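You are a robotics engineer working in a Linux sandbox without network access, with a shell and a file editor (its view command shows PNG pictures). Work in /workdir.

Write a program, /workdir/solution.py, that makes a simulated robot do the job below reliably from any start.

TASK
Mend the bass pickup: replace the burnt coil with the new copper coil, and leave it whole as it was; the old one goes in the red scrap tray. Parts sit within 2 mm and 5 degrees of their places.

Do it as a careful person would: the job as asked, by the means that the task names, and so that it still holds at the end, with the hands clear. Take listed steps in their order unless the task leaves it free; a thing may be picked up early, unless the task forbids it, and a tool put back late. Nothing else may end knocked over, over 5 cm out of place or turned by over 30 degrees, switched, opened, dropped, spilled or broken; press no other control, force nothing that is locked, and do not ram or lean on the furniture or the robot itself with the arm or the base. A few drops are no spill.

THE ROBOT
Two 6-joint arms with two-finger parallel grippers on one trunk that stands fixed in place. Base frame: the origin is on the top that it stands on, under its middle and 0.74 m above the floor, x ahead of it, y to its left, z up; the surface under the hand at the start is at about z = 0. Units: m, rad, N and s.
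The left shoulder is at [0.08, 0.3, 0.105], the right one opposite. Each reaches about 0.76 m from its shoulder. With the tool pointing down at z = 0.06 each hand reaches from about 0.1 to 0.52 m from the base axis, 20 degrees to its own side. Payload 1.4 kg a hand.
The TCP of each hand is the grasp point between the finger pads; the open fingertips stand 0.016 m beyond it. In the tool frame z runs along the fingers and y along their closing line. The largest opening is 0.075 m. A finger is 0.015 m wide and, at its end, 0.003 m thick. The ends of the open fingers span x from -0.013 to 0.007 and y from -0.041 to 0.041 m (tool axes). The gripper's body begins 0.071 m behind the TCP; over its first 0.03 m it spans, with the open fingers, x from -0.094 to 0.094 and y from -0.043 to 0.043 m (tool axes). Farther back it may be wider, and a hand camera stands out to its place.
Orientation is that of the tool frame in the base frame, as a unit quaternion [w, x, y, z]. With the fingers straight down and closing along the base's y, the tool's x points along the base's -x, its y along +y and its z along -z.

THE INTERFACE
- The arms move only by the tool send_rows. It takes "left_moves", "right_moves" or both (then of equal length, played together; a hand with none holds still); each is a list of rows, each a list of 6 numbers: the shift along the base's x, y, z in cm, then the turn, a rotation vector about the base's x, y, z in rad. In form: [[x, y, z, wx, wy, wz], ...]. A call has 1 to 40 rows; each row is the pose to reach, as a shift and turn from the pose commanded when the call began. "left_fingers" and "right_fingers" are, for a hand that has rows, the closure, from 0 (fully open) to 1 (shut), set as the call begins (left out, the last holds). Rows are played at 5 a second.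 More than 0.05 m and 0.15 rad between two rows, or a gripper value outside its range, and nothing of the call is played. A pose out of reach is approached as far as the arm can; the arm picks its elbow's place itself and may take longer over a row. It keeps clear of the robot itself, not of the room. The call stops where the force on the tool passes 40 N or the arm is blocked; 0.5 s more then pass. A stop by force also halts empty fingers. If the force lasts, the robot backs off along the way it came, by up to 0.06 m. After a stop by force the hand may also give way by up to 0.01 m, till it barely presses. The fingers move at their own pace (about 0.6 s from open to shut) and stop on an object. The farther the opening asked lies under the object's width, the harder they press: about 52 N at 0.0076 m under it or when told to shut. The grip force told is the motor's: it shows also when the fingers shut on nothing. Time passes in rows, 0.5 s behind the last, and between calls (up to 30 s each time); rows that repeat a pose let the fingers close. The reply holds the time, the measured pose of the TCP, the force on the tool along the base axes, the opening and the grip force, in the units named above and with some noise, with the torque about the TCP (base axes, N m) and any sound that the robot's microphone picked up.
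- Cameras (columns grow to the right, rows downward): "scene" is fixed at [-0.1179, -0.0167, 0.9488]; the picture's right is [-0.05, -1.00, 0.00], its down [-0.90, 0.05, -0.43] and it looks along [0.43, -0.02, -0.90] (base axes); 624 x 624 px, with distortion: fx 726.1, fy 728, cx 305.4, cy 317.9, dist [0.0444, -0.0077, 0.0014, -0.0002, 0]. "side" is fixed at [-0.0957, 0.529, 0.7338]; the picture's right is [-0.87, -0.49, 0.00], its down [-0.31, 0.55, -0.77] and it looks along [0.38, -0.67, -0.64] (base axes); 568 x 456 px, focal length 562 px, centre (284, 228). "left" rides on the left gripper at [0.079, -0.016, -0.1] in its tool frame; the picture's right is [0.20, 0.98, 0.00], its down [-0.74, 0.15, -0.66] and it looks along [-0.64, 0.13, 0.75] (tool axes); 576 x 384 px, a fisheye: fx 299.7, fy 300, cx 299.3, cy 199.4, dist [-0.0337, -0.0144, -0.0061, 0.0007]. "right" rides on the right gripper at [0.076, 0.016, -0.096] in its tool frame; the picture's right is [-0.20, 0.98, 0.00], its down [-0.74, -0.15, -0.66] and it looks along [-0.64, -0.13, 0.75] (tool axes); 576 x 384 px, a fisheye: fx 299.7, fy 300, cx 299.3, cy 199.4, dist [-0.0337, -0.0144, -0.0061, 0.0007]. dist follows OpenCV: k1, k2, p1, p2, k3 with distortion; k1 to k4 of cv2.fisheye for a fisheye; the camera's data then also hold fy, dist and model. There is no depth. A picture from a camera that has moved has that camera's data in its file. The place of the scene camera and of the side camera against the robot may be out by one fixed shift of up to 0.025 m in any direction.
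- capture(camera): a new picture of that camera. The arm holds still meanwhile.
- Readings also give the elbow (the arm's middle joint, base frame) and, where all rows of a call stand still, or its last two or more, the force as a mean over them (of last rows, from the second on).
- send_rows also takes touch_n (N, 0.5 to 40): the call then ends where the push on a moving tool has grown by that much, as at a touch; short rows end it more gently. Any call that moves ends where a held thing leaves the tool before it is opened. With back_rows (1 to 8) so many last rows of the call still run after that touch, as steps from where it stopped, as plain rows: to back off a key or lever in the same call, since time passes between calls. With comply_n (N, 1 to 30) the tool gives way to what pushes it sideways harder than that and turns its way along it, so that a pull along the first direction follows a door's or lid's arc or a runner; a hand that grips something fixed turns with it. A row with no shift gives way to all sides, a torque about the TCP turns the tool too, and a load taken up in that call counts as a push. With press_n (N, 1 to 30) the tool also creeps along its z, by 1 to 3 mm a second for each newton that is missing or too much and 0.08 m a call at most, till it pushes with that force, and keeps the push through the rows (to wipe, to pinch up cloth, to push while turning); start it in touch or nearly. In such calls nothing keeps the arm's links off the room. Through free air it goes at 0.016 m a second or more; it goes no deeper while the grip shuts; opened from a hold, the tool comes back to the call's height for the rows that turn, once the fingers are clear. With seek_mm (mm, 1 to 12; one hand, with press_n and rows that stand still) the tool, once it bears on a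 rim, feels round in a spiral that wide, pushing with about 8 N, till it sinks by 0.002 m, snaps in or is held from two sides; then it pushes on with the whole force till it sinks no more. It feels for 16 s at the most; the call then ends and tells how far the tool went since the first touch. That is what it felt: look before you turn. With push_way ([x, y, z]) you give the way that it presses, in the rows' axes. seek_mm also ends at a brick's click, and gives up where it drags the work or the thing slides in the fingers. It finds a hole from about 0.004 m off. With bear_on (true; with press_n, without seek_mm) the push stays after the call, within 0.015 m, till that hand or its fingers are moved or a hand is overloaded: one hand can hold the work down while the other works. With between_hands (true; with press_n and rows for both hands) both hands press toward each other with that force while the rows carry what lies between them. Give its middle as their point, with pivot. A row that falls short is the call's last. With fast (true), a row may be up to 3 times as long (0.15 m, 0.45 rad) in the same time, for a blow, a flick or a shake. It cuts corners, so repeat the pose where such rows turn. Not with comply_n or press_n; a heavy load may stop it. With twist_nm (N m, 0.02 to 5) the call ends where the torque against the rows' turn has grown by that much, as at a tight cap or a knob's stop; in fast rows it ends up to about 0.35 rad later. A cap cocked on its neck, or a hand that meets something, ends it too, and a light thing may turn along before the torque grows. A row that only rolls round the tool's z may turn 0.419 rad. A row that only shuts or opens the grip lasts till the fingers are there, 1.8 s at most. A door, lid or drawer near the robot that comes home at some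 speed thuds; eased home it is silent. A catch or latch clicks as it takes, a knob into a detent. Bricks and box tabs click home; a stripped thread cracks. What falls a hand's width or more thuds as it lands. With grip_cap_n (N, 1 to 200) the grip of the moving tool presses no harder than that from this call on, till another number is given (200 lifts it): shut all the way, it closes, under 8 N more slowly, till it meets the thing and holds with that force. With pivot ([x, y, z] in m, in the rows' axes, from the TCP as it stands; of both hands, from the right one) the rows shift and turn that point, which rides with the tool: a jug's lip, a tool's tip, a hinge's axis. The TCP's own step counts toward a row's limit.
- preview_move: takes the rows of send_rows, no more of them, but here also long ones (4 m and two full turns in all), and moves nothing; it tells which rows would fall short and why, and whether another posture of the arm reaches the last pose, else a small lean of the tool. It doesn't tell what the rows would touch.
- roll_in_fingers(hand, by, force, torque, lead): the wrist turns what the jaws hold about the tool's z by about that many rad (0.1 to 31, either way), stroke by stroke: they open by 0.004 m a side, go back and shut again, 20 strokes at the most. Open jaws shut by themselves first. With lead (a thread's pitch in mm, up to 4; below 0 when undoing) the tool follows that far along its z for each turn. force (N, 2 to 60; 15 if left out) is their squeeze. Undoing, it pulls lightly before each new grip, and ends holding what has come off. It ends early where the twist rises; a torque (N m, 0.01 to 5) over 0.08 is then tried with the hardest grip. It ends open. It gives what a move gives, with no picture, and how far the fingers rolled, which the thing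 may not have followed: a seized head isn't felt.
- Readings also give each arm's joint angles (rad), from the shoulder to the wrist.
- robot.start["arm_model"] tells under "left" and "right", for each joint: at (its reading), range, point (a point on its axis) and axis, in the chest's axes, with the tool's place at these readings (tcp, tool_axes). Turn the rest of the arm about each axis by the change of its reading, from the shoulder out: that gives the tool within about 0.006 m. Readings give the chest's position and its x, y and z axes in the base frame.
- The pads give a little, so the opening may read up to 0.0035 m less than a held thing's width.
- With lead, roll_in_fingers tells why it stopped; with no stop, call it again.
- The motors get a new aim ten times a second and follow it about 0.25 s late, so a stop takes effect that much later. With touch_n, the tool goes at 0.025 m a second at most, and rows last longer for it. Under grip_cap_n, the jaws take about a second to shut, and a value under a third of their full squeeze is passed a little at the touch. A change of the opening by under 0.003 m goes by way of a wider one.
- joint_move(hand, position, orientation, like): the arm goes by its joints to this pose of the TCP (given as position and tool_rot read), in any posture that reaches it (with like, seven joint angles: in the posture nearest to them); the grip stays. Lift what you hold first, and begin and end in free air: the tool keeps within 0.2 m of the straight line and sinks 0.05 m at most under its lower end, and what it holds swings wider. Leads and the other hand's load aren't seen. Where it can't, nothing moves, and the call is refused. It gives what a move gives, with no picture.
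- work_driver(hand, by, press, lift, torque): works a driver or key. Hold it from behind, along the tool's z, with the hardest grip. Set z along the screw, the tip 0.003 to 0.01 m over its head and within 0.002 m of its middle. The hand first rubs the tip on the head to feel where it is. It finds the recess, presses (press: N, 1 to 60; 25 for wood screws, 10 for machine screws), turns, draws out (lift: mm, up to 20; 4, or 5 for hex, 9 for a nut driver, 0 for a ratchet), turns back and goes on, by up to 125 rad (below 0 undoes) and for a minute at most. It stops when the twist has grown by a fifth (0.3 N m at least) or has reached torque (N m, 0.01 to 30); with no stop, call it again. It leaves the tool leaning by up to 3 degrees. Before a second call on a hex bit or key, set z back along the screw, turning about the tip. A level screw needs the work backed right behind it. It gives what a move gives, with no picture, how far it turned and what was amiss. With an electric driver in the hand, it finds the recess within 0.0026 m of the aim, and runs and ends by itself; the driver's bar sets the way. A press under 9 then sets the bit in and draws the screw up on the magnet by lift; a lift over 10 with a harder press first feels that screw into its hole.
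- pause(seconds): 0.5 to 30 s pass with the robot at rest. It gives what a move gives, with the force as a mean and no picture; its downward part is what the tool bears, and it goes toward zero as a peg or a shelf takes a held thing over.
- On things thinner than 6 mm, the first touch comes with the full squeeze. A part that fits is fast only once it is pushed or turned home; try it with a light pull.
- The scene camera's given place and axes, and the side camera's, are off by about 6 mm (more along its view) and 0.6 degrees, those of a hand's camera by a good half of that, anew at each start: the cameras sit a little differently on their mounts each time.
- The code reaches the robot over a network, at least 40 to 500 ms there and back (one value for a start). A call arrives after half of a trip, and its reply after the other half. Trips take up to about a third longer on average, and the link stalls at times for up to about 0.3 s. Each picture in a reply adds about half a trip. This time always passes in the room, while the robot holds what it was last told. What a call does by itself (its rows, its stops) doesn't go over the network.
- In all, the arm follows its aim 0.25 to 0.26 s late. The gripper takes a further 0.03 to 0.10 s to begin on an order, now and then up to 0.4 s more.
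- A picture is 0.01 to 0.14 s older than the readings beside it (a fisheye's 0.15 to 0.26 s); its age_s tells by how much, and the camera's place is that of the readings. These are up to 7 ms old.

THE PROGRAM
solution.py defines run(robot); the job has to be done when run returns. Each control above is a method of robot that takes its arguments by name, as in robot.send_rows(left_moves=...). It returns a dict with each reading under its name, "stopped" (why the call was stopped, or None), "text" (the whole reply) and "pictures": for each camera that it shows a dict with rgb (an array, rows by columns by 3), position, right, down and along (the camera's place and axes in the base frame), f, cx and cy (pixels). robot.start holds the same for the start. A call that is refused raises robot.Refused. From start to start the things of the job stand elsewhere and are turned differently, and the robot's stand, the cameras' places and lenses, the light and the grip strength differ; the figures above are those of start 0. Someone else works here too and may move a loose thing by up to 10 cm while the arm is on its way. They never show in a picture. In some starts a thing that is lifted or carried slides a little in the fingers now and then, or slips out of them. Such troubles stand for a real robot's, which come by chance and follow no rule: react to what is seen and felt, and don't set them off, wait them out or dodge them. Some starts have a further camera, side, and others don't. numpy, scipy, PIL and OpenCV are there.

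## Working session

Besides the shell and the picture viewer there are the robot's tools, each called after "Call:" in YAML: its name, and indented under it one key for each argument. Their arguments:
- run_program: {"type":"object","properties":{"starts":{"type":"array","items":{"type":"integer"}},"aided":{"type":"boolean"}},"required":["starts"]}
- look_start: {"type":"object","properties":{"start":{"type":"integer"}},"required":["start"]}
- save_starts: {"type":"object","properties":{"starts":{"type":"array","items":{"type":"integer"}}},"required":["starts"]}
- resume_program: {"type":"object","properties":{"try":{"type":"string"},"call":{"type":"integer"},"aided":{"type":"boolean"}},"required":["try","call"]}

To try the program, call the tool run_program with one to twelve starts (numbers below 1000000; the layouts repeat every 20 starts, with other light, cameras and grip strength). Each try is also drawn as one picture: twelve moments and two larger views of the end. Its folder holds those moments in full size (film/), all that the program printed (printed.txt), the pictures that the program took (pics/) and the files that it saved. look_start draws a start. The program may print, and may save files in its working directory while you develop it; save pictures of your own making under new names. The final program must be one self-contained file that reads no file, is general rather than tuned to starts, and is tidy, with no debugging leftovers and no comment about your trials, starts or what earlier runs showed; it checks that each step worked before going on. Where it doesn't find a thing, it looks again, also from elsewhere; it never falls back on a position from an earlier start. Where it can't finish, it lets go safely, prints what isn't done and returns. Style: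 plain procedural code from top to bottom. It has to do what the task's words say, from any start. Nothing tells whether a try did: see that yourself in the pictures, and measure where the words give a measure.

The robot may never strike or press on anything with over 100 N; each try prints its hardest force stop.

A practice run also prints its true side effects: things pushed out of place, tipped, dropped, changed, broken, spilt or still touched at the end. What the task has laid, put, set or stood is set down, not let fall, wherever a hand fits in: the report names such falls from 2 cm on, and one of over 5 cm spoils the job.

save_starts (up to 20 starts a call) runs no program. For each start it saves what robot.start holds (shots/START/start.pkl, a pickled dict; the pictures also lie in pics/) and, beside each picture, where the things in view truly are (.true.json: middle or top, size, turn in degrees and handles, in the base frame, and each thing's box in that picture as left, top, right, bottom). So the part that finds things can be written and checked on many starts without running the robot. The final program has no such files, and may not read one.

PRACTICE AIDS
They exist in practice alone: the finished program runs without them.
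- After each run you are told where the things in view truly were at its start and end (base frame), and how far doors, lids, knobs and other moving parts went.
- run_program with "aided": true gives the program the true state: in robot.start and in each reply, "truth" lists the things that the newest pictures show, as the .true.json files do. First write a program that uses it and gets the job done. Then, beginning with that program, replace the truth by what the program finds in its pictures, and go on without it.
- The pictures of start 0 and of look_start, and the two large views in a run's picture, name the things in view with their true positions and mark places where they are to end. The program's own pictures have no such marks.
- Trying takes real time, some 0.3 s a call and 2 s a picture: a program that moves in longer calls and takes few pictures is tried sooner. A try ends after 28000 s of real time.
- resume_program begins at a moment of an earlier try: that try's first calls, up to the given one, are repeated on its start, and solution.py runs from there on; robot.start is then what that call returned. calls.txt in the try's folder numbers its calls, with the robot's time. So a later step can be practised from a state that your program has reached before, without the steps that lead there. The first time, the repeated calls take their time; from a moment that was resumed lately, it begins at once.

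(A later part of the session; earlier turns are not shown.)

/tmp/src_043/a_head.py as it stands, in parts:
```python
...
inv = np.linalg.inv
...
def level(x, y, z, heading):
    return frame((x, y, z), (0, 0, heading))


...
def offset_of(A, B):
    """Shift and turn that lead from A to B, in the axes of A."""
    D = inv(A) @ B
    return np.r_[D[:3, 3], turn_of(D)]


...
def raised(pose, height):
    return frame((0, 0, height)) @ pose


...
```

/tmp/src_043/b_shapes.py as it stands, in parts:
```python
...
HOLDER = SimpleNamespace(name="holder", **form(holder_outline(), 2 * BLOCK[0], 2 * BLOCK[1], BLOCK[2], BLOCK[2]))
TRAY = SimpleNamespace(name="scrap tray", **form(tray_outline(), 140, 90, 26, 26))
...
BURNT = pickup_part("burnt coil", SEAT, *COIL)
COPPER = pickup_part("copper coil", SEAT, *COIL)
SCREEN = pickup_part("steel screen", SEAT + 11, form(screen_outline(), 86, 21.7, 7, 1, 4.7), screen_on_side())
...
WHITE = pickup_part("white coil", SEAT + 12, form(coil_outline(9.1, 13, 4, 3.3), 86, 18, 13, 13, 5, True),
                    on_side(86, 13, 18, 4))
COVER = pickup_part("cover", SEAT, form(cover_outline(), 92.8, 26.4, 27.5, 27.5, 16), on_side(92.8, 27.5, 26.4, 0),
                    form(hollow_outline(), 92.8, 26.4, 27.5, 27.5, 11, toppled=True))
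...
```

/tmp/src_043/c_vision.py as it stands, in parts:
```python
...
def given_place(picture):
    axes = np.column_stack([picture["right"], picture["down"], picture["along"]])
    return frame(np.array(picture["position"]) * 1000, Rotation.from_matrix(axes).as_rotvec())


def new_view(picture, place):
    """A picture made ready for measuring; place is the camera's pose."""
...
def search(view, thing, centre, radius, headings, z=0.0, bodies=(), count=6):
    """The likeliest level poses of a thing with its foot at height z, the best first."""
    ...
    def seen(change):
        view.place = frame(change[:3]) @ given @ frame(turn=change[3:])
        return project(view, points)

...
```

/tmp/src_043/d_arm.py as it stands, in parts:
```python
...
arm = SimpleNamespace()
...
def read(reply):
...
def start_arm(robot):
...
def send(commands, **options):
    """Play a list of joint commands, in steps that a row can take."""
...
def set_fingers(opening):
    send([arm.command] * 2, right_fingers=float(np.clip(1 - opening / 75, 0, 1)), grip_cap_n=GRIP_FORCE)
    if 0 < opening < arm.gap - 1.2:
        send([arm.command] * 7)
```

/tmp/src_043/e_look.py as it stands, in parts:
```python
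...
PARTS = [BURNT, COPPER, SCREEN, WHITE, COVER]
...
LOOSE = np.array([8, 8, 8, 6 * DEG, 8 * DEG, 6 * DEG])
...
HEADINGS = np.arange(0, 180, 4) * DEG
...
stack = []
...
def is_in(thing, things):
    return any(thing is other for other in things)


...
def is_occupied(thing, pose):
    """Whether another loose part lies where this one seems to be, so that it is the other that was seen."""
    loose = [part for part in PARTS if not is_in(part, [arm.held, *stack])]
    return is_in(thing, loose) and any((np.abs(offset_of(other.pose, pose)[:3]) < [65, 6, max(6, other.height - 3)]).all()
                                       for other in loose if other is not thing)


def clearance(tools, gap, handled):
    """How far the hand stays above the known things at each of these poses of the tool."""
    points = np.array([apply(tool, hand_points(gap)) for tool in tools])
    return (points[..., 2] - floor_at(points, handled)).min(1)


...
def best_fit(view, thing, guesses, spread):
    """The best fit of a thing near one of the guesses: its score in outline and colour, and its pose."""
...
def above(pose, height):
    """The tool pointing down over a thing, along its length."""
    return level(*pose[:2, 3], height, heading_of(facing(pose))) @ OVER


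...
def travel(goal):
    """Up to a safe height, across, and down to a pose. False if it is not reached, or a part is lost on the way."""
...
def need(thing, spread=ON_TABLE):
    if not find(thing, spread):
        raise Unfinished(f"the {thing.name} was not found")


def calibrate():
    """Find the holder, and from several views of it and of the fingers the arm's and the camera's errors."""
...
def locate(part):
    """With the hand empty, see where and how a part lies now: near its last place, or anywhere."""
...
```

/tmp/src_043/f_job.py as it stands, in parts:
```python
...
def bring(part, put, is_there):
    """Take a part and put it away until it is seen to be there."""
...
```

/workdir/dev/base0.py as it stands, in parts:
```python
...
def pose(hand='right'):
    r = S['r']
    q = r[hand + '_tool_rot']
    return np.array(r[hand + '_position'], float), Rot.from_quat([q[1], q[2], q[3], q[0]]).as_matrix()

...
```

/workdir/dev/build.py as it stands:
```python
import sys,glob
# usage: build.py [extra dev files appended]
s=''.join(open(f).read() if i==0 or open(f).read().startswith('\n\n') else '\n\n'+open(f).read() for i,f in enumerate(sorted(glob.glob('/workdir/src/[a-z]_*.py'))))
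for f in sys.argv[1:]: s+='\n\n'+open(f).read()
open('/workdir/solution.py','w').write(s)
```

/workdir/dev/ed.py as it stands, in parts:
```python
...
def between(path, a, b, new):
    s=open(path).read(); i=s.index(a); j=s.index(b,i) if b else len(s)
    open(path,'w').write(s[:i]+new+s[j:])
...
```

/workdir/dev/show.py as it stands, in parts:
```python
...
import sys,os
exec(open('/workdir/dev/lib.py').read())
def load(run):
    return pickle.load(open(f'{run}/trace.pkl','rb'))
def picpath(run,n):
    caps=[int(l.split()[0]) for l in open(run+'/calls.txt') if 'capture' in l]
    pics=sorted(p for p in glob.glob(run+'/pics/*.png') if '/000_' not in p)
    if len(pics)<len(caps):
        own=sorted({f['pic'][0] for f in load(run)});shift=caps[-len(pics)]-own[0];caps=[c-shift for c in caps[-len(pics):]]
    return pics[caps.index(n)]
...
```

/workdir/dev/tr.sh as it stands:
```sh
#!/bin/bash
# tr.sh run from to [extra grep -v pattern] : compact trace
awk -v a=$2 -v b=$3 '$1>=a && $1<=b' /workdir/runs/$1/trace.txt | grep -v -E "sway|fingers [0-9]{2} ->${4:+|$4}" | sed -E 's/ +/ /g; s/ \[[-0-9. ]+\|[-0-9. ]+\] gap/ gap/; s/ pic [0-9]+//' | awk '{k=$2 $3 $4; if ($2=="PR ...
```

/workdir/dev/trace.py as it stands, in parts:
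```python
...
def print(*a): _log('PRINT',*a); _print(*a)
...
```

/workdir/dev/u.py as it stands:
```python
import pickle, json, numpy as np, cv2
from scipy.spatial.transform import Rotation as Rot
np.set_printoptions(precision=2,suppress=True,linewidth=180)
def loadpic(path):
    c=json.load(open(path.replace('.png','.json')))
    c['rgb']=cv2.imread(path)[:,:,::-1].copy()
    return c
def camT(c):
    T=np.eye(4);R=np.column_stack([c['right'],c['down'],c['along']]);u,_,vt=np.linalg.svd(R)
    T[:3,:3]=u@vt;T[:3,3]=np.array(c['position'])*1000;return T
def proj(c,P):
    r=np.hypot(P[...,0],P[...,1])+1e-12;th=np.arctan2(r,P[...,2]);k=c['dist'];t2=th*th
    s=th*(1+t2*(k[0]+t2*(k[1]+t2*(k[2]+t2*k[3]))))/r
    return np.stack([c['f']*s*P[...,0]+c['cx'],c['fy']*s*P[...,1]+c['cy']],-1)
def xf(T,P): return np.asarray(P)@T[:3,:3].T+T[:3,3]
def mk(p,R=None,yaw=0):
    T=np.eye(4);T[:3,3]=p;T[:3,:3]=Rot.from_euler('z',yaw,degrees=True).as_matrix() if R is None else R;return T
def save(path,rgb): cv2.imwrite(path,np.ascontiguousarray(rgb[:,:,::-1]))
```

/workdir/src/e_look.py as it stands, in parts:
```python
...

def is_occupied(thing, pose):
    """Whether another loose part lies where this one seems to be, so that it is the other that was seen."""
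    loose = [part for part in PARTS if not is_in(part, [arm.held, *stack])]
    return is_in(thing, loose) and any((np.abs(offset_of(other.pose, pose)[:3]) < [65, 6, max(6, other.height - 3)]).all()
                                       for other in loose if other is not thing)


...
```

Call:
run_program:
  starts: [300,301,302,303,304,305,306,307,308,309]

```text
start 300: the program ran to its end; ended at 510 s after 249 calls; force stops 0; side effects: none; picture: runs/044_start300/film.png
truly, at the start (base frame, m): copper coil middle [0.146, -0.047, 0.006], turned 101.0 degrees; blue pickup cover middle [0.269, -0.115, 0.039], turned -90.0 degrees; scrap top [0.284, -0.275, 0.004], turned 0.0 degrees; valve shield middle [0.379, 0.275, 0.03], turned -90.0 degrees; valve shield middle [0.439, 0.275, 0.03], turned -90.0 degrees; valve shield middle [0.379, 0.219, 0.03], turned -90.0 degrees; green pilot jewel middle [0.319, 0.275, 0.009], turned -90.0 degrees; valve shield middle [0.379, 0.163, 0.03], turned -90.0 degrees; red scrap tray middle [0.284, -0.275, 0.013], turned 0.0 degrees; pointer knob middle [0.259, 0.275, 0.008], turned -100.0 degrees; red fuse cap middle [0.319, 0.163, 0.01], turned -90.0 degrees; pointer knob middle [0.259, 0.219, 0.008], turned -145.0 degrees; red patch plug middle [0.31, -0.422, 0.007], turned -90.0 degrees; pointer knob middle [0.259, 0.163, 0.008], turned -60.0 degrees; pointer knob middle [0.199, 0.275, 0.008], turned -70.0 degrees; red patch plug middle [0.31, -0.464, 0.007], turned -90.0 degrees
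truly, at the end (base frame, m): copper coil middle [0.269, -0.115, 0.031], turned -90.0 degrees; blue pickup cover middle [0.269, -0.115, 0.039], turned -90.0 degrees; burnt coil middle [0.283, -0.275, 0.01], turned -180.0 degrees; scrap top [0.284, -0.275, 0.004], turned 0.0 degrees; valve shield middle [0.379, 0.275, 0.03], turned -90.0 degrees; valve shield middle [0.439, 0.275, 0.03], turned -90.0 degrees; valve shield middle [0.379, 0.219, 0.03], turned -90.0 degrees; green pilot jewel middle [0.319, 0.275, 0.009], turned -90.0 degrees; valve shield middle [0.379, 0.163, 0.03], turned -90.0 degrees; pointer knob middle [0.259, 0.275, 0.008], turned -100.0 degrees; red scrap tray middle [0.284, -0.275, 0.013], turned 0.0 degrees; red fuse cap middle [0.319, 0.163, 0.01], turned -90.0 degrees; pointer knob middle [0.259, 0.219, 0.008], turned -145.0 degrees; red patch plug middle [0.31, -0.422, 0.007], turned -90.0 degrees; pointer knob middle [0.259, 0.163, 0.008], turned -60.0 degrees; pointer knob middle [0.199, 0.275, 0.008], turned -70.0 degrees
The pickup is mended and the burnt coil is in the scrap tray.

start 301: the program ran to its end; ended at 453 s after 238 calls; force stops 0; side effects: none; picture: runs/044_start301/film.png
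truly, at the start (base frame, m): copper coil middle [0.157, -0.118, 0.006], turned 14.0 degrees; white taped coil middle [0.269, -0.115, 0.044], turned -90.0 degrees; blue pickup cover middle [0.269, -0.115, 0.039], turned -90.0 degrees; scrap top [0.339, 0.042, 0.004], turned -1.0 degrees; valve shield middle [0.379, 0.275, 0.03], turned -90.0 degrees; valve shield middle [0.439, 0.275, 0.03], turned -90.0 degrees; valve shield middle [0.379, 0.219, 0.03], turned -90.0 degrees; green pilot jewel middle [0.319, 0.275, 0.009], turned -90.0 degrees; valve shield middle [0.379, 0.163, 0.03], turned -90.0 degrees; pointer knob middle [0.259, 0.275, 0.008], turned -100.0 degrees; red fuse cap middle [0.319, 0.163, 0.01], turned -90.0 degrees; pointer knob middle [0.259, 0.219, 0.008], turned -145.0 degrees; red patch plug middle [0.31, -0.422, 0.007], turned -90.0 degrees; pointer knob middle [0.259, 0.163, 0.008], turned -60.0 degrees; pointer knob middle [0.199, 0.275, 0.008], turned -70.0 degrees; red patch plug middle [0.31, -0.464, 0.007], turned -90.0 degrees
truly, at the end (base frame, m): copper coil middle [0.269, -0.115, 0.03], turned -90.0 degrees; blue pickup cover middle [0.269, -0.115, 0.039], turned -90.0 degrees; burnt coil middle [0.336, 0.041, 0.01], turned 179.0 degrees; scrap top [0.339, 0.042, 0.004], turned -1.0 degrees; valve shield middle [0.379, 0.275, 0.03], turned -90.0 degrees; valve shield middle [0.439, 0.275, 0.03], turned -90.0 degrees; valve shield middle [0.379, 0.219, 0.03], turned -90.0 degrees; green pilot jewel middle [0.319, 0.275, 0.009], turned -90.0 degrees; valve shield middle [0.379, 0.163, 0.03], turned -90.0 degrees; pointer knob middle [0.259, 0.275, 0.008], turned -100.0 degrees; red fuse cap middle [0.319, 0.163, 0.01],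 turned -90.0 degrees; pointer knob middle [0.259, 0.219, 0.008], turned -145.0 degrees; pointer knob middle [0.259, 0.163, 0.008], turned -60.0 degrees; red patch plug middle [0.31, -0.422, 0.007], turned -90.0 degrees; pointer knob middle [0.199, 0.275, 0.008], turned -70.0 degrees; pickup leaflet middle [0.553, -0.114, 0.133], turned -96.0 degrees
The pickup is mended and the burnt coil is in the scrap tray.

start 302: the program ran to its end; ended at 399 s after 216 calls; force stops 0; side effects: none; picture: runs/044_start302/film.png
truly, at the start (base frame, m): copper coil middle [0.188, -0.082, 0.006], turned 104.0 degrees; white taped coil middle [0.319, -0.215, 0.044], turned -90.0 degrees; blue pickup cover middle [0.319, -0.215, 0.039], turned -90.0 degrees; scrap top [0.334, -0.375, 0.004], turned 0.0 degrees; amplifier chassis middle [0.334, 0.4, 0.063], turned -90.0 degrees; red scrap tray middle [0.334, -0.375, 0.013], turned 0.0 degrees; pointer knob middle [0.309, 0.175, 0.008], turned -100.0 degrees; green pilot jewel middle [0.369, 0.175, 0.009], turned -90.0 degrees; pointer knob middle [0.249, 0.175, 0.008], turned -70.0 degrees; valve shield middle [0.429, 0.175, 0.03], turned -90.0 degrees; pointer knob middle [0.309, 0.119, 0.008], turned -145.0 degrees; pointer knob middle [0.249, 0.119, 0.008], turned -125.0 degrees; valve shield middle [0.429, 0.119, 0.03], turned -90.0 degrees; valve shield middle [0.489, 0.175, 0.03], turned -90.0 degrees; red patch plug middle [0.36, -0.522, 0.007], turned -90.0 degrees; pointer knob middle [0.309, 0.063, 0.008], turned -60.0 degrees
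truly, at the end (base frame, m): copper coil middle [0.319, -0.215, 0.03], turned -90.0 degrees; white taped coil middle [0.319, -0.215, 0.044], turned -90.0 degrees; blue pickup cover middle [0.319, -0.215, 0.039], turned -90.0 degrees; burnt coil middle [0.333, -0.377, 0.01], turned 179.0 degrees; scrap top [0.334, -0.375, 0.004], turned 0.0 degrees; amplifier chassis middle [0.334, 0.4, 0.063], turned -90.0 degrees; pointer knob middle [0.309, 0.175, 0.008], turned -100.0 degrees; red scrap tray middle [0.334, -0.375, 0.013], turned 0.0 degrees; green pilot jewel middle [0.369, 0.175, 0.009], turned -90.0 degrees; pointer knob middle [0.249, 0.175, 0.008], turned -70.0 degrees; valve shield middle [0.429, 0.175, 0.03], turned -90.0 degrees; pointer knob middle [0.309, 0.119, 0.008], turned -145.0 degrees; pointer knob middle [0.249, 0.119, 0.008], turned -125.0 degrees; valve shield middle [0.429, 0.119, 0.03], turned -90.0 degrees; valve shield middle [0.489, 0.175, 0.03], turned -90.0 degrees; pointer knob middle [0.309, 0.063, 0.008], turned -60.0 degrees
The pickup is mended and the burnt coil is in the scrap tray.

start 303: the program ran to its end; ended at 437 s after 223 calls; force stops 0; side effects: none; picture: runs/044_start303/film.png
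truly, at the start (base frame, m): copper coil middle [0.129, -0.169, 0.006], turned 133.0 degrees; white taped coil middle [0.319, -0.165, 0.044], turned -90.0 degrees; blue pickup cover middle [0.319, -0.165, 0.039], turned -90.0 degrees; scrap top [0.334, -0.325, 0.004], turned 0.0 degrees; valve shield middle [0.429, 0.225, 0.03], turned -90.0 degrees; valve shield middle [0.429, 0.169, 0.03], turned -90.0 degrees; green pilot jewel middle [0.369, 0.225, 0.009], turned -90.0 degrees; red scrap tray middle [0.334, -0.325, 0.013], turned 0.0 degrees; valve shield middle [0.489, 0.225, 0.03], turned -90.0 degrees; pointer knob middle [0.309, 0.225, 0.008], turned -100.0 degrees; valve shield middle [0.429, 0.113, 0.03], turned -90.0 degrees; pointer knob middle [0.309, 0.169, 0.008], turned -145.0 degrees; red fuse cap middle [0.369, 0.113, 0.01], turned -90.0 degrees; pointer knob middle [0.309, 0.113, 0.008], turned -60.0 degrees; pointer knob middle [0.249, 0.225, 0.008], turned -70.0 degrees; pointer knob middle [0.249, 0.169, 0.008], turned -125.0 degrees
truly, at the end (base frame, m): copper coil middle [0.319, -0.165, 0.03], turned -90.0 degrees; white taped coil middle [0.319, -0.165, 0.044], turned -90.0 degrees; blue pickup cover middle [0.319, -0.165, 0.039], turned -90.0 degrees; burnt coil middle [0.333, -0.327, 0.01], turned 180.0 degrees; scrap top [0.334, -0.325, 0.004], turned 0.0 degrees; valve shield middle [0.429, 0.225, 0.03], turned -90.0 degrees; valve shield middle [0.429, 0.169, 0.03], turned -90.0 degrees; green pilot jewel middle [0.369, 0.225, 0.009], turned -90.0 degrees; valve shield middle [0.489, 0.225, 0.03], turned -90.0 degrees; pointer knob middle [0.309, 0.225, 0.008], turned -100.0 degrees; valve shield middle [0.429, 0.113, 0.03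], turned -90.0 degrees; pointer knob middle [0.309, 0.169, 0.008], turned -145.0 degrees; red scrap tray middle [0.334, -0.325, 0.013], turned 0.0 degrees; red fuse cap middle [0.369, 0.113, 0.01], turned -90.0 degrees; pointer knob middle [0.309, 0.113, 0.008], turned -60.0 degrees; pointer knob middle [0.249, 0.225, 0.008], turned -70.0 degrees
The pickup is mended and the burnt coil is in the scrap tray.

start 304: the program ran to its end; ended at 572 s after 263 calls; force stops 0; side effects: none; picture: runs/044_start304/film.png
truly, at the start (base frame, m): copper coil middle [0.066, -0.143, 0.006], turned -72.0 degrees; blue pickup cover middle [0.269, -0.115, 0.039], turned -90.0 degrees; scrap top [0.284, -0.275, 0.004], turned 0.0 degrees; valve shield middle [0.379, 0.275, 0.03], turned -90.0 degrees; valve shield middle [0.439, 0.275, 0.03], turned -90.0 degrees; valve shield middle [0.379, 0.219, 0.03], turned -90.0 degrees; green pilot jewel middle [0.319, 0.275, 0.009], turned -90.0 degrees; valve shield middle [0.379, 0.163, 0.03], turned -90.0 degrees; red scrap tray middle [0.284, -0.275, 0.013], turned 0.0 degrees; pointer knob middle [0.259, 0.275, 0.008], turned -100.0 degrees; red fuse cap middle [0.319, 0.163, 0.01], turned -90.0 degrees; pointer knob middle [0.259, 0.219, 0.008], turned -145.0 degrees; red patch plug middle [0.31, -0.422, 0.007], turned -90.0 degrees; pointer knob middle [0.259, 0.163, 0.008], turned -60.0 degrees; pointer knob middle [0.199, 0.275, 0.008], turned -70.0 degrees; red patch plug middle [0.31, -0.464, 0.007], turned -90.0 degrees
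truly, at the end (base frame, m): copper coil middle [0.269, -0.115, 0.03], turned -90.0 degrees; blue pickup cover middle [0.269, -0.115, 0.039], turned -90.0 degrees; burnt coil middle [0.281, -0.274, 0.01], turned -180.0 degrees; scrap top [0.284, -0.275, 0.004], turned 0.0 degrees; valve shield middle [0.379, 0.275, 0.03], turned -90.0 degrees; valve shield middle [0.439, 0.275, 0.03], turned -90.0 degrees; valve shield middle [0.379, 0.219, 0.03], turned -90.0 degrees; green pilot jewel middle [0.319, 0.275, 0.009], turned -90.0 degrees; valve shield middle [0.379, 0.163, 0.03], turned -90.0 degrees; pointer knob middle [0.259, 0.275, 0.008], turned -100.0 degrees; red scrap tray middle [0.284, -0.275, 0.013], turned 0.0 degrees; red fuse cap middle [0.319, 0.163, 0.01], turned -90.0 degrees; pointer knob middle [0.259, 0.219, 0.008], turned -145.0 degrees; red patch plug middle [0.31, -0.422, 0.007], turned -90.0 degrees; pointer knob middle [0.259, 0.163, 0.008], turned -60.0 degrees; pointer knob middle [0.199, 0.275, 0.008], turned -70.0 degrees
The pickup is mended and the burnt coil is in the scrap tray.

start 305: the program ran to its end; ended at 450 s after 200 calls; force stops 0; side effects: none; picture: runs/044_start305/film.png
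truly, at the start (base frame, m): copper coil middle [0.152, 0.0, 0.006], turned 39.0 degrees; white taped coil middle [0.269, -0.115, 0.044], turned -90.0 degrees; blue pickup cover middle [0.269, -0.115, 0.039], turned -90.0 degrees; scrap top [0.284, -0.275, 0.004], turned 0.0 degrees; valve shield middle [0.379, 0.275, 0.03], turned -90.0 degrees; valve shield middle [0.439, 0.275, 0.03], turned -90.0 degrees; valve shield middle [0.379, 0.219, 0.03], turned -90.0 degrees; green pilot jewel middle [0.319, 0.275, 0.009], turned -90.0 degrees; valve shield middle [0.379, 0.163, 0.03], turned -90.0 degrees; red scrap tray middle [0.284, -0.275, 0.013], turned 0.0 degrees; pointer knob middle [0.259, 0.275, 0.008], turned -100.0 degrees; red fuse cap middle [0.319, 0.163, 0.01], turned -90.0 degrees; pointer knob middle [0.259, 0.219, 0.008], turned -145.0 degrees; red patch plug middle [0.31, -0.422, 0.007], turned -90.0 degrees; pointer knob middle [0.259, 0.163, 0.008], turned -60.0 degrees; pointer knob middle [0.199, 0.275, 0.008], turned -70.0 degrees
truly, at the end (base frame, m): copper coil middle [0.269, -0.115, 0.031], turned -90.0 degrees; blue pickup cover middle [0.269, -0.115, 0.039], turned -90.0 degrees; burnt coil middle [0.282, -0.275, 0.01], turned -180.0 degrees; scrap top [0.284, -0.275, 0.004], turned 0.0 degrees; valve shield middle [0.379, 0.275, 0.03], turned -90.0 degrees; valve shield middle [0.439, 0.275, 0.03], turned -90.0 degrees; valve shield middle [0.379, 0.219, 0.03], turned -90.0 degrees; green pilot jewel middle [0.319, 0.275, 0.009], turned -90.0 degrees; valve shield middle [0.379, 0.163, 0.03], turned -90.0 degrees; pointer knob middle [0.259, 0.275, 0.008], turned -100.0 degrees; red scrap tray middle [0.284, -0.275, 0.013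], turned 0.0 degrees; red fuse cap middle [0.319, 0.163, 0.01], turned -90.0 degrees; pointer knob middle [0.259, 0.219, 0.008], turned -145.0 degrees; red patch plug middle [0.31, -0.422, 0.007], turned -90.0 degrees; pointer knob middle [0.259, 0.163, 0.008], turned -60.0 degrees; pointer knob middle [0.199, 0.275, 0.008], turned -70.0 degrees
The pickup is mended and the burnt coil is in the scrap tray.

start 306: the program ran to its end; ended at 587 s after 254 calls; force stops 0; side effects: none; picture: runs/044_start306/film.png
truly, at the start (base frame, m): copper coil middle [0.211, -0.08, 0.006], turned 156.0 degrees; white taped coil middle [0.319, -0.165, 0.044], turned -90.0 degrees; blue pickup cover middle [0.319, -0.165, 0.039], turned -90.0 degrees; scrap top [0.334, -0.325, 0.004], turned 0.0 degrees; valve shield middle [0.429, 0.225, 0.03], turned -90.0 degrees; valve shield middle [0.429, 0.169, 0.03], turned -90.0 degrees; green pilot jewel middle [0.369, 0.225, 0.009], turned -90.0 degrees; red scrap tray middle [0.334, -0.325, 0.013], turned 0.0 degrees; valve shield middle [0.489, 0.225, 0.03], turned -90.0 degrees; pointer knob middle [0.309, 0.225, 0.008], turned -100.0 degrees; valve shield middle [0.429, 0.113, 0.03], turned -90.0 degrees; pointer knob middle [0.309, 0.169, 0.008], turned -145.0 degrees; red fuse cap middle [0.369, 0.113, 0.01], turned -90.0 degrees; pointer knob middle [0.309, 0.113, 0.008], turned -60.0 degrees; pointer knob middle [0.249, 0.225, 0.008], turned -70.0 degrees; pointer knob middle [0.249, 0.169, 0.008], turned -125.0 degrees
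truly, at the end (base frame, m): copper coil middle [0.234, -0.101, 0.006], turned -175.0 degrees; steel screen middle [0.151, 0.012, 0.004], turned -90.0 degrees; white taped coil middle [0.237, -0.164, 0.007], turned -90.0 degrees; blue pickup cover middle [0.42, -0.178, 0.014], turned -90.0 degrees; burnt coil middle [0.331, -0.327, 0.01], turned 179.0 degrees; scrap top [0.334, -0.325, 0.004], turned 0.0 degrees; valve shield middle [0.429, 0.225, 0.03], turned -90.0 degrees; valve shield middle [0.429, 0.169, 0.03], turned -90.0 degrees; green pilot jewel middle [0.369, 0.225, 0.009], turned -90.0 degrees; valve shield middle [0.489, 0.225, 0.03], turned -90.0 degrees; pointer knob middle [0.309, 0.225, 0.008], turned -100.0 degrees; valve shield middle [0.429, 0.113, 0.03], turned -90.0 degrees; pointer knob middle [0.309, 0.169, 0.008], turned -145.0 degrees; red scrap tray middle [0.334, -0.325, 0.013], turned 0.0 degrees; red fuse cap middle [0.369, 0.113, 0.01], turned -90.0 degrees; pointer knob middle [0.309, 0.113, 0.008], turned -60.0 degrees
The copper coil is not in the fingers.
Stopped: the copper coil could not be brought to its place. Not done: fit the copper coil, fit the steel screen, fit the white coil, fit the cover, see that the burnt coil is still in the tray.

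start 307: the program ran to its end; ended at 521 s after 231 calls; force stops 0; side effects: none; picture: runs/044_start307/film.png
truly, at the start (base frame, m): copper coil middle [0.339, 0.024, 0.006], turned 132.0 degrees; blue pickup cover middle [0.269, -0.115, 0.039], turned -90.0 degrees; scrap top [0.284, -0.275, 0.004], turned 0.0 degrees; valve shield middle [0.379, 0.275, 0.03], turned -90.0 degrees; valve shield middle [0.439, 0.275, 0.03], turned -90.0 degrees; valve shield middle [0.379, 0.219, 0.03], turned -90.0 degrees; green pilot jewel middle [0.319, 0.275, 0.009], turned -90.0 degrees; valve shield middle [0.379, 0.163, 0.03], turned -90.0 degrees; red scrap tray middle [0.284, -0.275, 0.013], turned 0.0 degrees; pointer knob middle [0.259, 0.275, 0.008], turned -100.0 degrees; red fuse cap middle [0.319, 0.163, 0.01], turned -90.0 degrees; pointer knob middle [0.259, 0.219, 0.008], turned -145.0 degrees; red patch plug middle [0.31, -0.422, 0.007], turned -90.0 degrees; pickup leaflet middle [0.533, -0.126, 0.133], turned -94.0 degrees; pointer knob middle [0.259, 0.163, 0.008], turned -60.0 degrees; pointer knob middle [0.199, 0.275, 0.008], turned -70.0 degrees
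truly, at the end (base frame, m): copper coil middle [0.269, -0.115, 0.031], turned -90.0 degrees; blue pickup cover middle [0.269, -0.115, 0.039], turned -90.0 degrees; burnt coil middle [0.282, -0.276, 0.01], turned 180.0 degrees; scrap top [0.284, -0.275, 0.004], turned 0.0 degrees; valve shield middle [0.379, 0.275, 0.03], turned -90.0 degrees; valve shield middle [0.439, 0.275, 0.03], turned -90.0 degrees; valve shield middle [0.379, 0.219, 0.03], turned -90.0 degrees; green pilot jewel middle [0.319, 0.275, 0.009], turned -90.0 degrees; valve shield middle [0.379, 0.163, 0.03], turned -90.0 degrees; pointer knob middle [0.259, 0.275, 0.008], turned -100.0 degrees; red fuse cap middle [0.319, 0.163, 0.01], turned -90.0 degrees; red scrap tray middle [0.284, -0.275, 0.013], turned 0.0 degrees; pointer knob middle [0.259, 0.219, 0.008], turned -145.0 degrees; pickup leaflet middle [0.533, -0.126, 0.133], turned -94.0 degrees; pointer knob middle [0.259, 0.163, 0.008], turned -60.0 degrees; red patch plug middle [0.31, -0.422, 0.007], turned -90.0 degrees
The pickup is mended and the burnt coil is in the scrap tray.

start 308: the program ran to its end; ended at 455 s after 204 calls; force stops 0; side effects: none; picture: runs/044_start308/film.png
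truly, at the start (base frame, m): copper coil middle [0.411, -0.236, 0.006], turned 97.0 degrees; white taped coil middle [0.319, -0.215, 0.044], turned -90.0 degrees; blue pickup cover middle [0.319, -0.215, 0.039], turned -90.0 degrees; scrap top [0.334, -0.375, 0.004], turned 0.0 degrees; amplifier chassis middle [0.334, 0.4, 0.063], turned -90.0 degrees; red scrap tray middle [0.334, -0.375, 0.013], turned 0.0 degrees; valve shield middle [0.429, 0.175, 0.03], turned -90.0 degrees; green pilot jewel middle [0.369, 0.175, 0.009], turned -90.0 degrees; valve shield middle [0.489, 0.175, 0.03], turned -90.0 degrees; pointer knob middle [0.309, 0.175, 0.008], turned -100.0 degrees; valve shield middle [0.429, 0.119, 0.03], turned -90.0 degrees; pickup leaflet middle [0.597, -0.178, 0.133], turned -96.0 degrees; pointer knob middle [0.249, 0.175, 0.008], turned -70.0 degrees; pointer knob middle [0.309, 0.119, 0.008], turned -145.0 degrees; amplifier leaflet middle [0.633, 0.4, 0.133], turned -90.0 degrees; valve shield middle [0.429, 0.063, 0.03], turned -90.0 degrees
truly, at the end (base frame, m): copper coil middle [0.319, -0.215, 0.03], turned -90.0 degrees; white taped coil middle [0.319, -0.215, 0.044], turned -90.0 degrees; blue pickup cover middle [0.319, -0.215, 0.039], turned -90.0 degrees; burnt coil middle [0.332, -0.376, 0.01], turned 180.0 degrees; scrap top [0.334, -0.375, 0.004], turned 0.0 degrees; amplifier chassis middle [0.334, 0.4, 0.063], turned -90.0 degrees; valve shield middle [0.429, 0.175, 0.03], turned -90.0 degrees; red scrap tray middle [0.334, -0.375, 0.013], turned 0.0 degrees; green pilot jewel middle [0.369, 0.175, 0.009], turned -90.0 degrees; valve shield middle [0.489, 0.175, 0.03], turned -90.0 degrees; pointer knob middle [0.309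, 0.175, 0.008], turned -100.0 degrees; valve shield middle [0.429, 0.119, 0.03], turned -90.0 degrees; pickup leaflet middle [0.597, -0.178, 0.133], turned -96.0 degrees; pointer knob middle [0.249, 0.175, 0.008], turned -70.0 degrees; pointer knob middle [0.309, 0.119, 0.008], turned -145.0 degrees; amplifier leaflet middle [0.633, 0.4, 0.133], turned -90.0 degrees
The pickup is mended and the burnt coil is in the scrap tray.

start 309: the program ran to its end; ended at 470 s after 208 calls; force stops 0; side effects: none; picture: runs/044_start309/film.png
truly, at the start (base frame, m): copper coil middle [0.15, 0.074, 0.006], turned -14.0 degrees; white taped coil middle [0.269, -0.115, 0.044], turned -90.0 degrees; blue pickup cover middle [0.269, -0.115, 0.039], turned -90.0 degrees; scrap top [0.284, -0.275, 0.004], turned 0.0 degrees; valve shield middle [0.379, 0.275, 0.03], turned -90.0 degrees; valve shield middle [0.439, 0.275, 0.03], turned -90.0 degrees; valve shield middle [0.379, 0.219, 0.03], turned -90.0 degrees; green pilot jewel middle [0.319, 0.275, 0.009], turned -90.0 degrees; valve shield middle [0.379, 0.163, 0.03], turned -90.0 degrees; red scrap tray middle [0.284, -0.275, 0.013], turned 0.0 degrees; pointer knob middle [0.259, 0.275, 0.008], turned -100.0 degrees; red fuse cap middle [0.319, 0.163, 0.01], turned -90.0 degrees; pointer knob middle [0.259, 0.219, 0.008], turned -145.0 degrees; red patch plug middle [0.31, -0.422, 0.007], turned -90.0 degrees; pointer knob middle [0.259, 0.163, 0.008], turned -60.0 degrees; pointer knob middle [0.199, 0.275, 0.008], turned -70.0 degrees
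truly, at the end (base frame, m): copper coil middle [0.269, -0.115, 0.031], turned -90.0 degrees; white taped coil middle [0.269, -0.115, 0.044], turned -90.0 degrees; blue pickup cover middle [0.269, -0.115, 0.039], turned -90.0 degrees; burnt coil middle [0.282, -0.274, 0.01], turned 180.0 degrees; scrap top [0.284, -0.275, 0.004], turned 0.0 degrees; valve shield middle [0.379, 0.275, 0.03], turned -90.0 degrees; valve shield middle [0.439, 0.275, 0.03], turned -90.0 degrees; valve shield middle [0.379, 0.219, 0.03], turned -90.0 degrees; green pilot jewel middle [0.319, 0.275, 0.009], turned -90.0 degrees; valve shield middle [0.379, 0.163, 0.03], turned -90.0 degrees; pointer knob middle [0.259, 0.275, 0.008], turned -100.0 degrees; red fuse cap middle [0.319, 0.163, 0.01], turned -90.0 degrees; red scrap tray middle [0.284, -0.275, 0.013], turned 0.0 degrees; pointer knob middle [0.259, 0.219, 0.008], turned -145.0 degrees; red patch plug middle [0.31, -0.422, 0.007], turned -90.0 degrees; pointer knob middle [0.259, 0.163, 0.008], turned -60.0 degrees
The pickup is mended and the burnt coil is in the scrap tray.
```

```bash
cd /workdir; cut -c1-150 runs/044_start306/calls.txt | sed -n '88,140p'; cat dev/mkresume.py; ls runs/044_start306/pics | tail -3
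```

```text
88 178.4 s capture
89 178.9 s preview_move
90 181.8 s send_rows
91 182.1 s capture
92 183.7 s send_rows
93 185.3 s send_rows
94 187.5 s send_rows
95 189.9 s send_rows
96 190.2 s capture
97 193.8 s send_rows
98 195.4 s send_rows
99 195.8 s capture
100 198.2 s send_rows
101 198.6 s capture
102 207.7 s send_rows
103 207.9 s capture
104 220.0 s send_rows
105 220.2 s capture
106 222.5 s send_rows
107 225.3 s send_rows
108 225.6 s capture
109 227.0 s preview_move
110 229.8 s send_rows
111 230.1 s capture
112 231.0 s capture
113 237.1 s send_rows
114 237.4 s capture
115 238.5 s capture
116 243.8 s send_rows
117 244.1 s capture
118 244.9 s capture
119 247.3 s send_rows
120 247.6 s capture
121 252.7 s send_rows
122 255.0 s send_rows
123 255.3 s capture
124 255.9 s preview_move
125 258.7 s send_rows
126 259.1 s capture
127 260.0 s capture
128 263.0 s send_rows
129 263.4 s capture
130 270.6 s send_rows
131 270.9 s capture
132 273.0 s send_rows
133 276.5 s send_rows
134 276.8 s capture
135 278.1 s preview_move
136 281.0 s send_rows
137 281.3 s capture
138 282.1 s capture
139 288.1 s send_rows
140 288.4 s capture
# mkresume.py run call partname [goal] -> dev/resume.py : wrapper that restores the program's state at that call
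import sys,pickle,base64,re,numpy as np
run,call,name=sys.argv[1],int(sys.argv[2]),sys.argv[3]; goal=sys.argv[4] if len(sys.argv)>4 else 'park,is_parked'
F=[f for f in pickle.load(open(f'/workdir/runs/{run}/trace.pkl','rb')) if f['pic'][0]<=call and f['pic'][1]=='right']
s=pickle.load(open('/workdir/shots/%s/start.pkl'%run.split('start')[1],'rb'))
last=open(f'/workdir/runs/{run}/trace.txt').read().strip().split('\n')[-1]
off,play,_=[[float(x)/1000 for x in g.split()] for g in re.findall(r'\[([^\]]*)\]',last)]
f=F[-1]; poses={}
for g in F:
    if g['pose'] is not None and not g['toppled'] and g['pose'][2,3]<12: poses[g['thing']]=g['pose'].tolist()
st=dict(model={'right':s['arm_model']['right']},chest=list(s['chest position']),off=off,play=play,mount=(np.linalg.inv(f['tool'])@f['place']).tolist(),holder=f['holder'].tolist(),poses=poses,stack=[n for n in f['stack'] if n!=name])
open('/workdir/dev/resume.py','w').write(f"""
_ST={st!r}
def _run(robot):
    robot.start=dict(robot.start); robot.start['arm_model']=_ST['model']; robot.start['chest position']=_ST['chest']
    start_arm(robot); arm.offsets=np.array(_ST['off']); arm.play=np.array(_ST['play']); arm.mount=np.array(_ST['mount']); arm.held=None
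    read(robot.start); send([arm.joints])
    HOLDER.pose=np.array(_ST['holder']); HOLDER.reversed=False; HOLDER.known=True
    stack[:]=[p for n in _ST['stack'] for p in PARTS if p.name==n]
    for p in PARTS+[TRAY]: p.pose=seat_of(p) if is_in(p,stack) or p.name not in _ST['poses'] else np.array(_ST['poses'][p.name])
    part=[p for p in PARTS if p.name=={name!r}][0]
    origin=part.pose; part.pose=level(*arm.tool[:2,3],0,heading_of(arm.tool))
    set_fingers(part.width+20); locate(part); bring(part,{goal}); print('done')
""")
287_right.png
289_right.json
289_right.png
```

View /workdir/runs/044_start306/film.png

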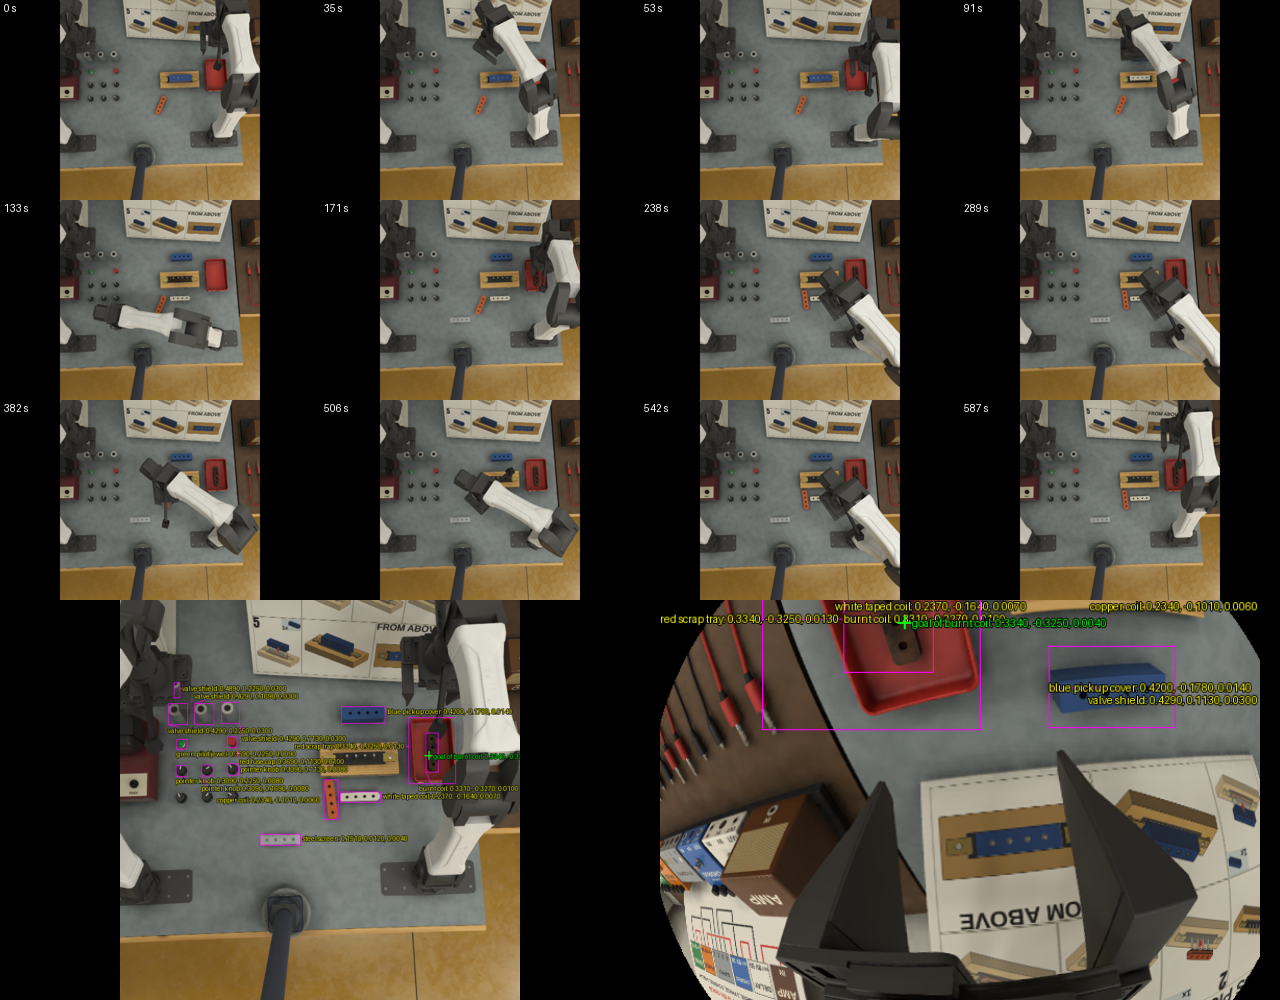

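```bash
cd /workdir && cat dev/lib.py | head -30; python3 - <<'EOF'
exec(open('/workdir/dev/lib.py').read())
run='/workdir/runs/044_start306'
caps=[int(l.split()[0]) for l in open(run+'/calls.txt') if 'capture' in l]
pics=sorted(p for p in glob.glob(run+'/pics/*.png') if '/000_' not in p)
print(len(caps),len(pics))
arm.held=None; HOLDER.pose=None; stack[:]=[]
for n in (101,103,105,108,111,114,126):
    c=loadpic(pics[caps.index(n)]); v=new_view(c,given_place(c))
    for p in PARTS: p.pose=level(900,900,0,0)
    out=[]
    for part,at in ((WHITE,(237,-164)),(COPPER,(234,-101))):
        s,p=best_fit(v,part,search(v,part,np.array(at),60,HEADINGS),LOOSE); out.append((s,p))
    if out[0][1] is None or out[1][1] is None: print(n,[o[0] for o in out]); continue
    WHITE.pose=out[0][1]
    print(n,'white %.2f copper %.2f'%(out[0][0],out[1][0]),offset_of(out[0][1],out[1][1])[:3].round(1),'occupied',is_occupied(COPPER,out[1][1]))
EOF
```

```text
import sys, pickle, json, glob, time
sys.path.insert(0,'/workdir/dev')
exec(''.join(open(f).read() for f in sorted(glob.glob('/workdir/src/[a-z]_*.py'))))
from u import loadpic, save
np.set_printoptions(precision=2,suppress=True,linewidth=200)
def overlay(view,items,crop=None,sc=2.5,text=''):
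    crop=crop or (0,0,*view.size)
    im=cv2.resize(view.rgb[crop[1]:crop[3],crop[0]:crop[2]].clip(0,255).astype(np.uint8),None,fx=sc,fy=sc,interpolation=cv2.INTER_CUBIC)
    for thing,pose,bodies in items:
        f=measure_edges(view,thing,pose,bodies,1.5)
        if f is None: continue
        uv=project(view,f[0],pose);miss=((uv-f[1])*f[2]).sum(1)
        for p,m,w in zip(uv,miss,f[3]):
            cv2.circle(im,tuple((((p-crop[:2]+.5)*sc-.5)*16).round().astype(int)),12,(0,255,0) if abs(m)<.7 and w>.1 else (255,0,0),-1,cv2.LINE_AA,4)
    cv2.putText(im,text,(3,14),0,.45,(255,255,0))
    return im
def sheet(ims,cols,out='/tmp/a.png'):
    ims=list(ims)
    while len(ims)%cols: ims.append(ims[0]*0)
    save(out,np.vstack([np.hstack(ims[i:i+cols]) for i in range(0,len(ims),cols)]))
111 111
101 white 0.97 copper 0.95 [-63.2  -3.4  -0.5] occupied True
103 white 0.96 copper 0.93 [-62.9  -4.    0.4] occupied True
105 white 0.89 copper 0.99 [-65.2  -5.4   4. ] occupied False
108 white 0.93 copper 0.96 [-64.6  -4.6   1.4] occupied True
111 white 0.98 copper 0.97 [-64.6  -4.7   1.8] occupied True
114 white 0.50 copper 0.36 [-64.6  -1.3  -2.6] occupied True
126 white 0.93 copper 0.98 [-64.1  -4.2   0.7] occupied True
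```

```bash
cd /workdir && python3 - <<'EOF'
exec(open('dev/ed.py').read())
between(E,"def is_occupied(","def clearance(",'''def is_occupied(thing, pose):
    """Whether another loose part lies in line where this one seems to be, so that it is the other that was seen."""
    loose = [part for part in PARTS if not is_in(part, [arm.held, *stack])]
    return is_in(thing, loose) and any(
        (np.abs(offset_of(other.pose, pose)[:3]) < [65, 6, max(6, other.height - 3)]).all()
        and abs(other.pose[:3, 0] @ pose[:3, 0]) > 0.95 for other in loose if other is not thing)


''')
EOF
grep -n -A9 "def is_occupied" src/e_look.py; cat > dev/resume2.py <<'EOF'

import pickle as _p2
_S=%s
def _run(robot):
    robot.start=dict(robot.start); robot.start['arm_model']=_S['model']; robot.start['chest position']=_S['chest']
    start_arm(robot); arm.held=None
    send([arm.joints]); set_fingers(75)
    arm.mount=inv(arm.tool)@given_place(robot.capture(camera='right')['pictures']['right'])
    HOLDER.pose=None; HOLDER.reversed=False; HOLDER.known=True; stack[:]=[]
    for p in PARTS: p.pose=level(900,900,0,0)
    calibrate(); need(TRAY)
    for p in (WHITE,COVER,SCREEN): need(p)
    BURNT.pose=raised(TRAY.pose,4)
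    COPPER.pose=level(240,-100,40,0); travel(above(COPPER.pose,70)); set_fingers(41); locate(COPPER)
    bring(COPPER,fit,is_fitted); print('done')
EOF
ls shots | tr '\n' ' '; cat dev/plan.py dev/inject.py
```

```text
57:def is_occupied(thing, pose):
58-    """Whether another loose part lies in line where this one seems to be, so that it is the other that was seen."""
59-    loose = [part for part in PARTS if not is_in(part, [arm.held, *stack])]
60-    return is_in(thing, loose) and any(
61-        (np.abs(offset_of(other.pose, pose)[:3]) < [65, 6, max(6, other.height - 3)]).all()
62-        and abs(other.pose[:3, 0] @ pose[:3, 0]) > 0.95 for other in loose if other is not thing)
63-
64-
65-def clearance(tools, gap, handled):
66-    """How far the hand stays above the known things at each of these poses of the tool."""
0 1 10 11 12 13 130 14 15 16 17 18 19 2 25 3 36 4 41 5 6 7 77 8 9 def _PLAN(robot):
    rng=np.random.default_rng(int(robot.start['pictures']['scene']['rgb'][::40,::40].sum()))
    plan={}
    for name in rng.permutation(['cover','white coil','steel screen','copper coil','burnt coil'])[:2]:
        y=rng.choice([-1,1])*rng.uniform(30,110)
        plan[name]=[1 if name in('copper coil','burnt coil') else rng.integers(1,3),(rng.uniform(-40,40),y,np.clip(84-abs(y),42,59)),(rng.uniform(-35,35),0,rng.uniform(-15,15)),rng.uniform(-60,60,2)]
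    return plan
# dev only: own drops to test recoveries. _PLAN(robot) -> {part name: [travel number with that part, place, turn, error of the noted place]}
_travel0=travel
_DROPS={}
def _drop(part,rel,turn,err):
    """carry the held part to a pose relative to the holder and open the fingers"""
    ends=END_FOR_END if arm.grip[0,0]<0 else np.eye(4)
    goal=HOLDER.pose@frame(rel)@frame(turn=(0,0,turn[2]*DEG))@frame(turn=(turn[0]*DEG,0,0))@ends
    _log('INJECT',part.name,np.round(rel),np.round(turn))
    _travel0(goal@inv(arm.grip))
    p=held_pose()
    set_fingers(60); glide(raised(arm.tool,25)); set_fingers(0)
    part.pose,arm.held=level(*(p[:3,3]+[*err,0]),heading_of(p)),None
def travel(goal):
    d=_DROPS.get(arm.held.name) if arm.held is not None and not arm.held.toppled else None
    if d:
        d[0]-=1
        if d[0]==0: _drop(arm.held,*d[1:]); return False
    return _travel0(goal)
_run1=run
def run(robot):
    _DROPS.update(_PLAN(robot))
    _run1(robot)
```

Call:
save_starts:
  starts: [306]

```text
shots/306: start.pkl, pics/000_scene.true.json, pics/000_right.true.json, pics/000_left.true.json, pics/000_side.true.json
```

```bash
cd /workdir && python3 - <<'EOF'
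import pickle
s=pickle.load(open('shots/306/start.pkl','rb'))
t=open('dev/resume2.py').read()
open('dev/resume.py','w').write(t%repr(dict(model={'right':s['arm_model']['right']},chest=list(s['chest position']))))
EOF
python3 dev/build.py dev/trace.py dev/resume.py
```

```text
(no output)
```

Call:
resume_program:
  try: "044_start306"
  call: 103
  aided: true

```text
start 306: the program ran to its end; ended at 377 s after 77 calls; force stops 0; side effects: none; picture: runs/046_start306/film.png
truly, at the start (base frame, m): copper coil middle [0.211, -0.08, 0.006], turned 156.0 degrees; white taped coil middle [0.319, -0.165, 0.044], turned -90.0 degrees; blue pickup cover middle [0.319, -0.165, 0.039], turned -90.0 degrees; scrap top [0.334, -0.325, 0.004], turned 0.0 degrees; valve shield middle [0.429, 0.225, 0.03], turned -90.0 degrees; valve shield middle [0.429, 0.169, 0.03], turned -90.0 degrees; green pilot jewel middle [0.369, 0.225, 0.009], turned -90.0 degrees; red scrap tray middle [0.334, -0.325, 0.013], turned 0.0 degrees; valve shield middle [0.489, 0.225, 0.03], turned -90.0 degrees; pointer knob middle [0.309, 0.225, 0.008], turned -100.0 degrees; valve shield middle [0.429, 0.113, 0.03], turned -90.0 degrees; pointer knob middle [0.309, 0.169, 0.008], turned -145.0 degrees; red fuse cap middle [0.369, 0.113, 0.01], turned -90.0 degrees; pointer knob middle [0.309, 0.113, 0.008], turned -60.0 degrees; pointer knob middle [0.249, 0.225, 0.008], turned -70.0 degrees; pointer knob middle [0.249, 0.169, 0.008], turned -125.0 degrees
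truly, at the end (base frame, m): copper coil middle [0.319, -0.165, 0.031], turned -90.0 degrees; steel screen middle [0.151, 0.012, 0.004], turned -90.0 degrees; white taped coil middle [0.237, -0.164, 0.007], turned -90.0 degrees; blue pickup cover middle [0.42, -0.178, 0.014], turned -90.0 degrees; burnt coil middle [0.331, -0.327, 0.01], turned 179.0 degrees; scrap top [0.334, -0.325, 0.004], turned 0.0 degrees; valve shield middle [0.429, 0.225, 0.03], turned -90.0 degrees; valve shield middle [0.429, 0.169, 0.03], turned -90.0 degrees; green pilot jewel middle [0.369, 0.225, 0.009], turned -90.0 degrees; valve shield middle [0.489, 0.225, 0.03], turned -90.0 degrees; pointer knob middle [0.309, 0.225, 0.008], turned -100.0 degrees; valve shield middle [0.429, 0.113, 0.03], turned -90.0 degrees; pointer knob middle [0.309, 0.169, 0.008], turned -145.0 degrees; red fuse cap middle [0.369, 0.113, 0.01], turned -90.0 degrees; red scrap tray middle [0.334, -0.325, 0.013], turned 0.0 degrees; pointer knob middle [0.309, 0.113, 0.008], turned -60.0 degrees
done
```

```bash
cd /workdir && W=150 dev/tr.sh 045_start306 30 120 | head -70
```

```text
awk: fatal: cannot open file `/workdir/runs/045_start306/trace.txt' for reading: No such file or directory
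```

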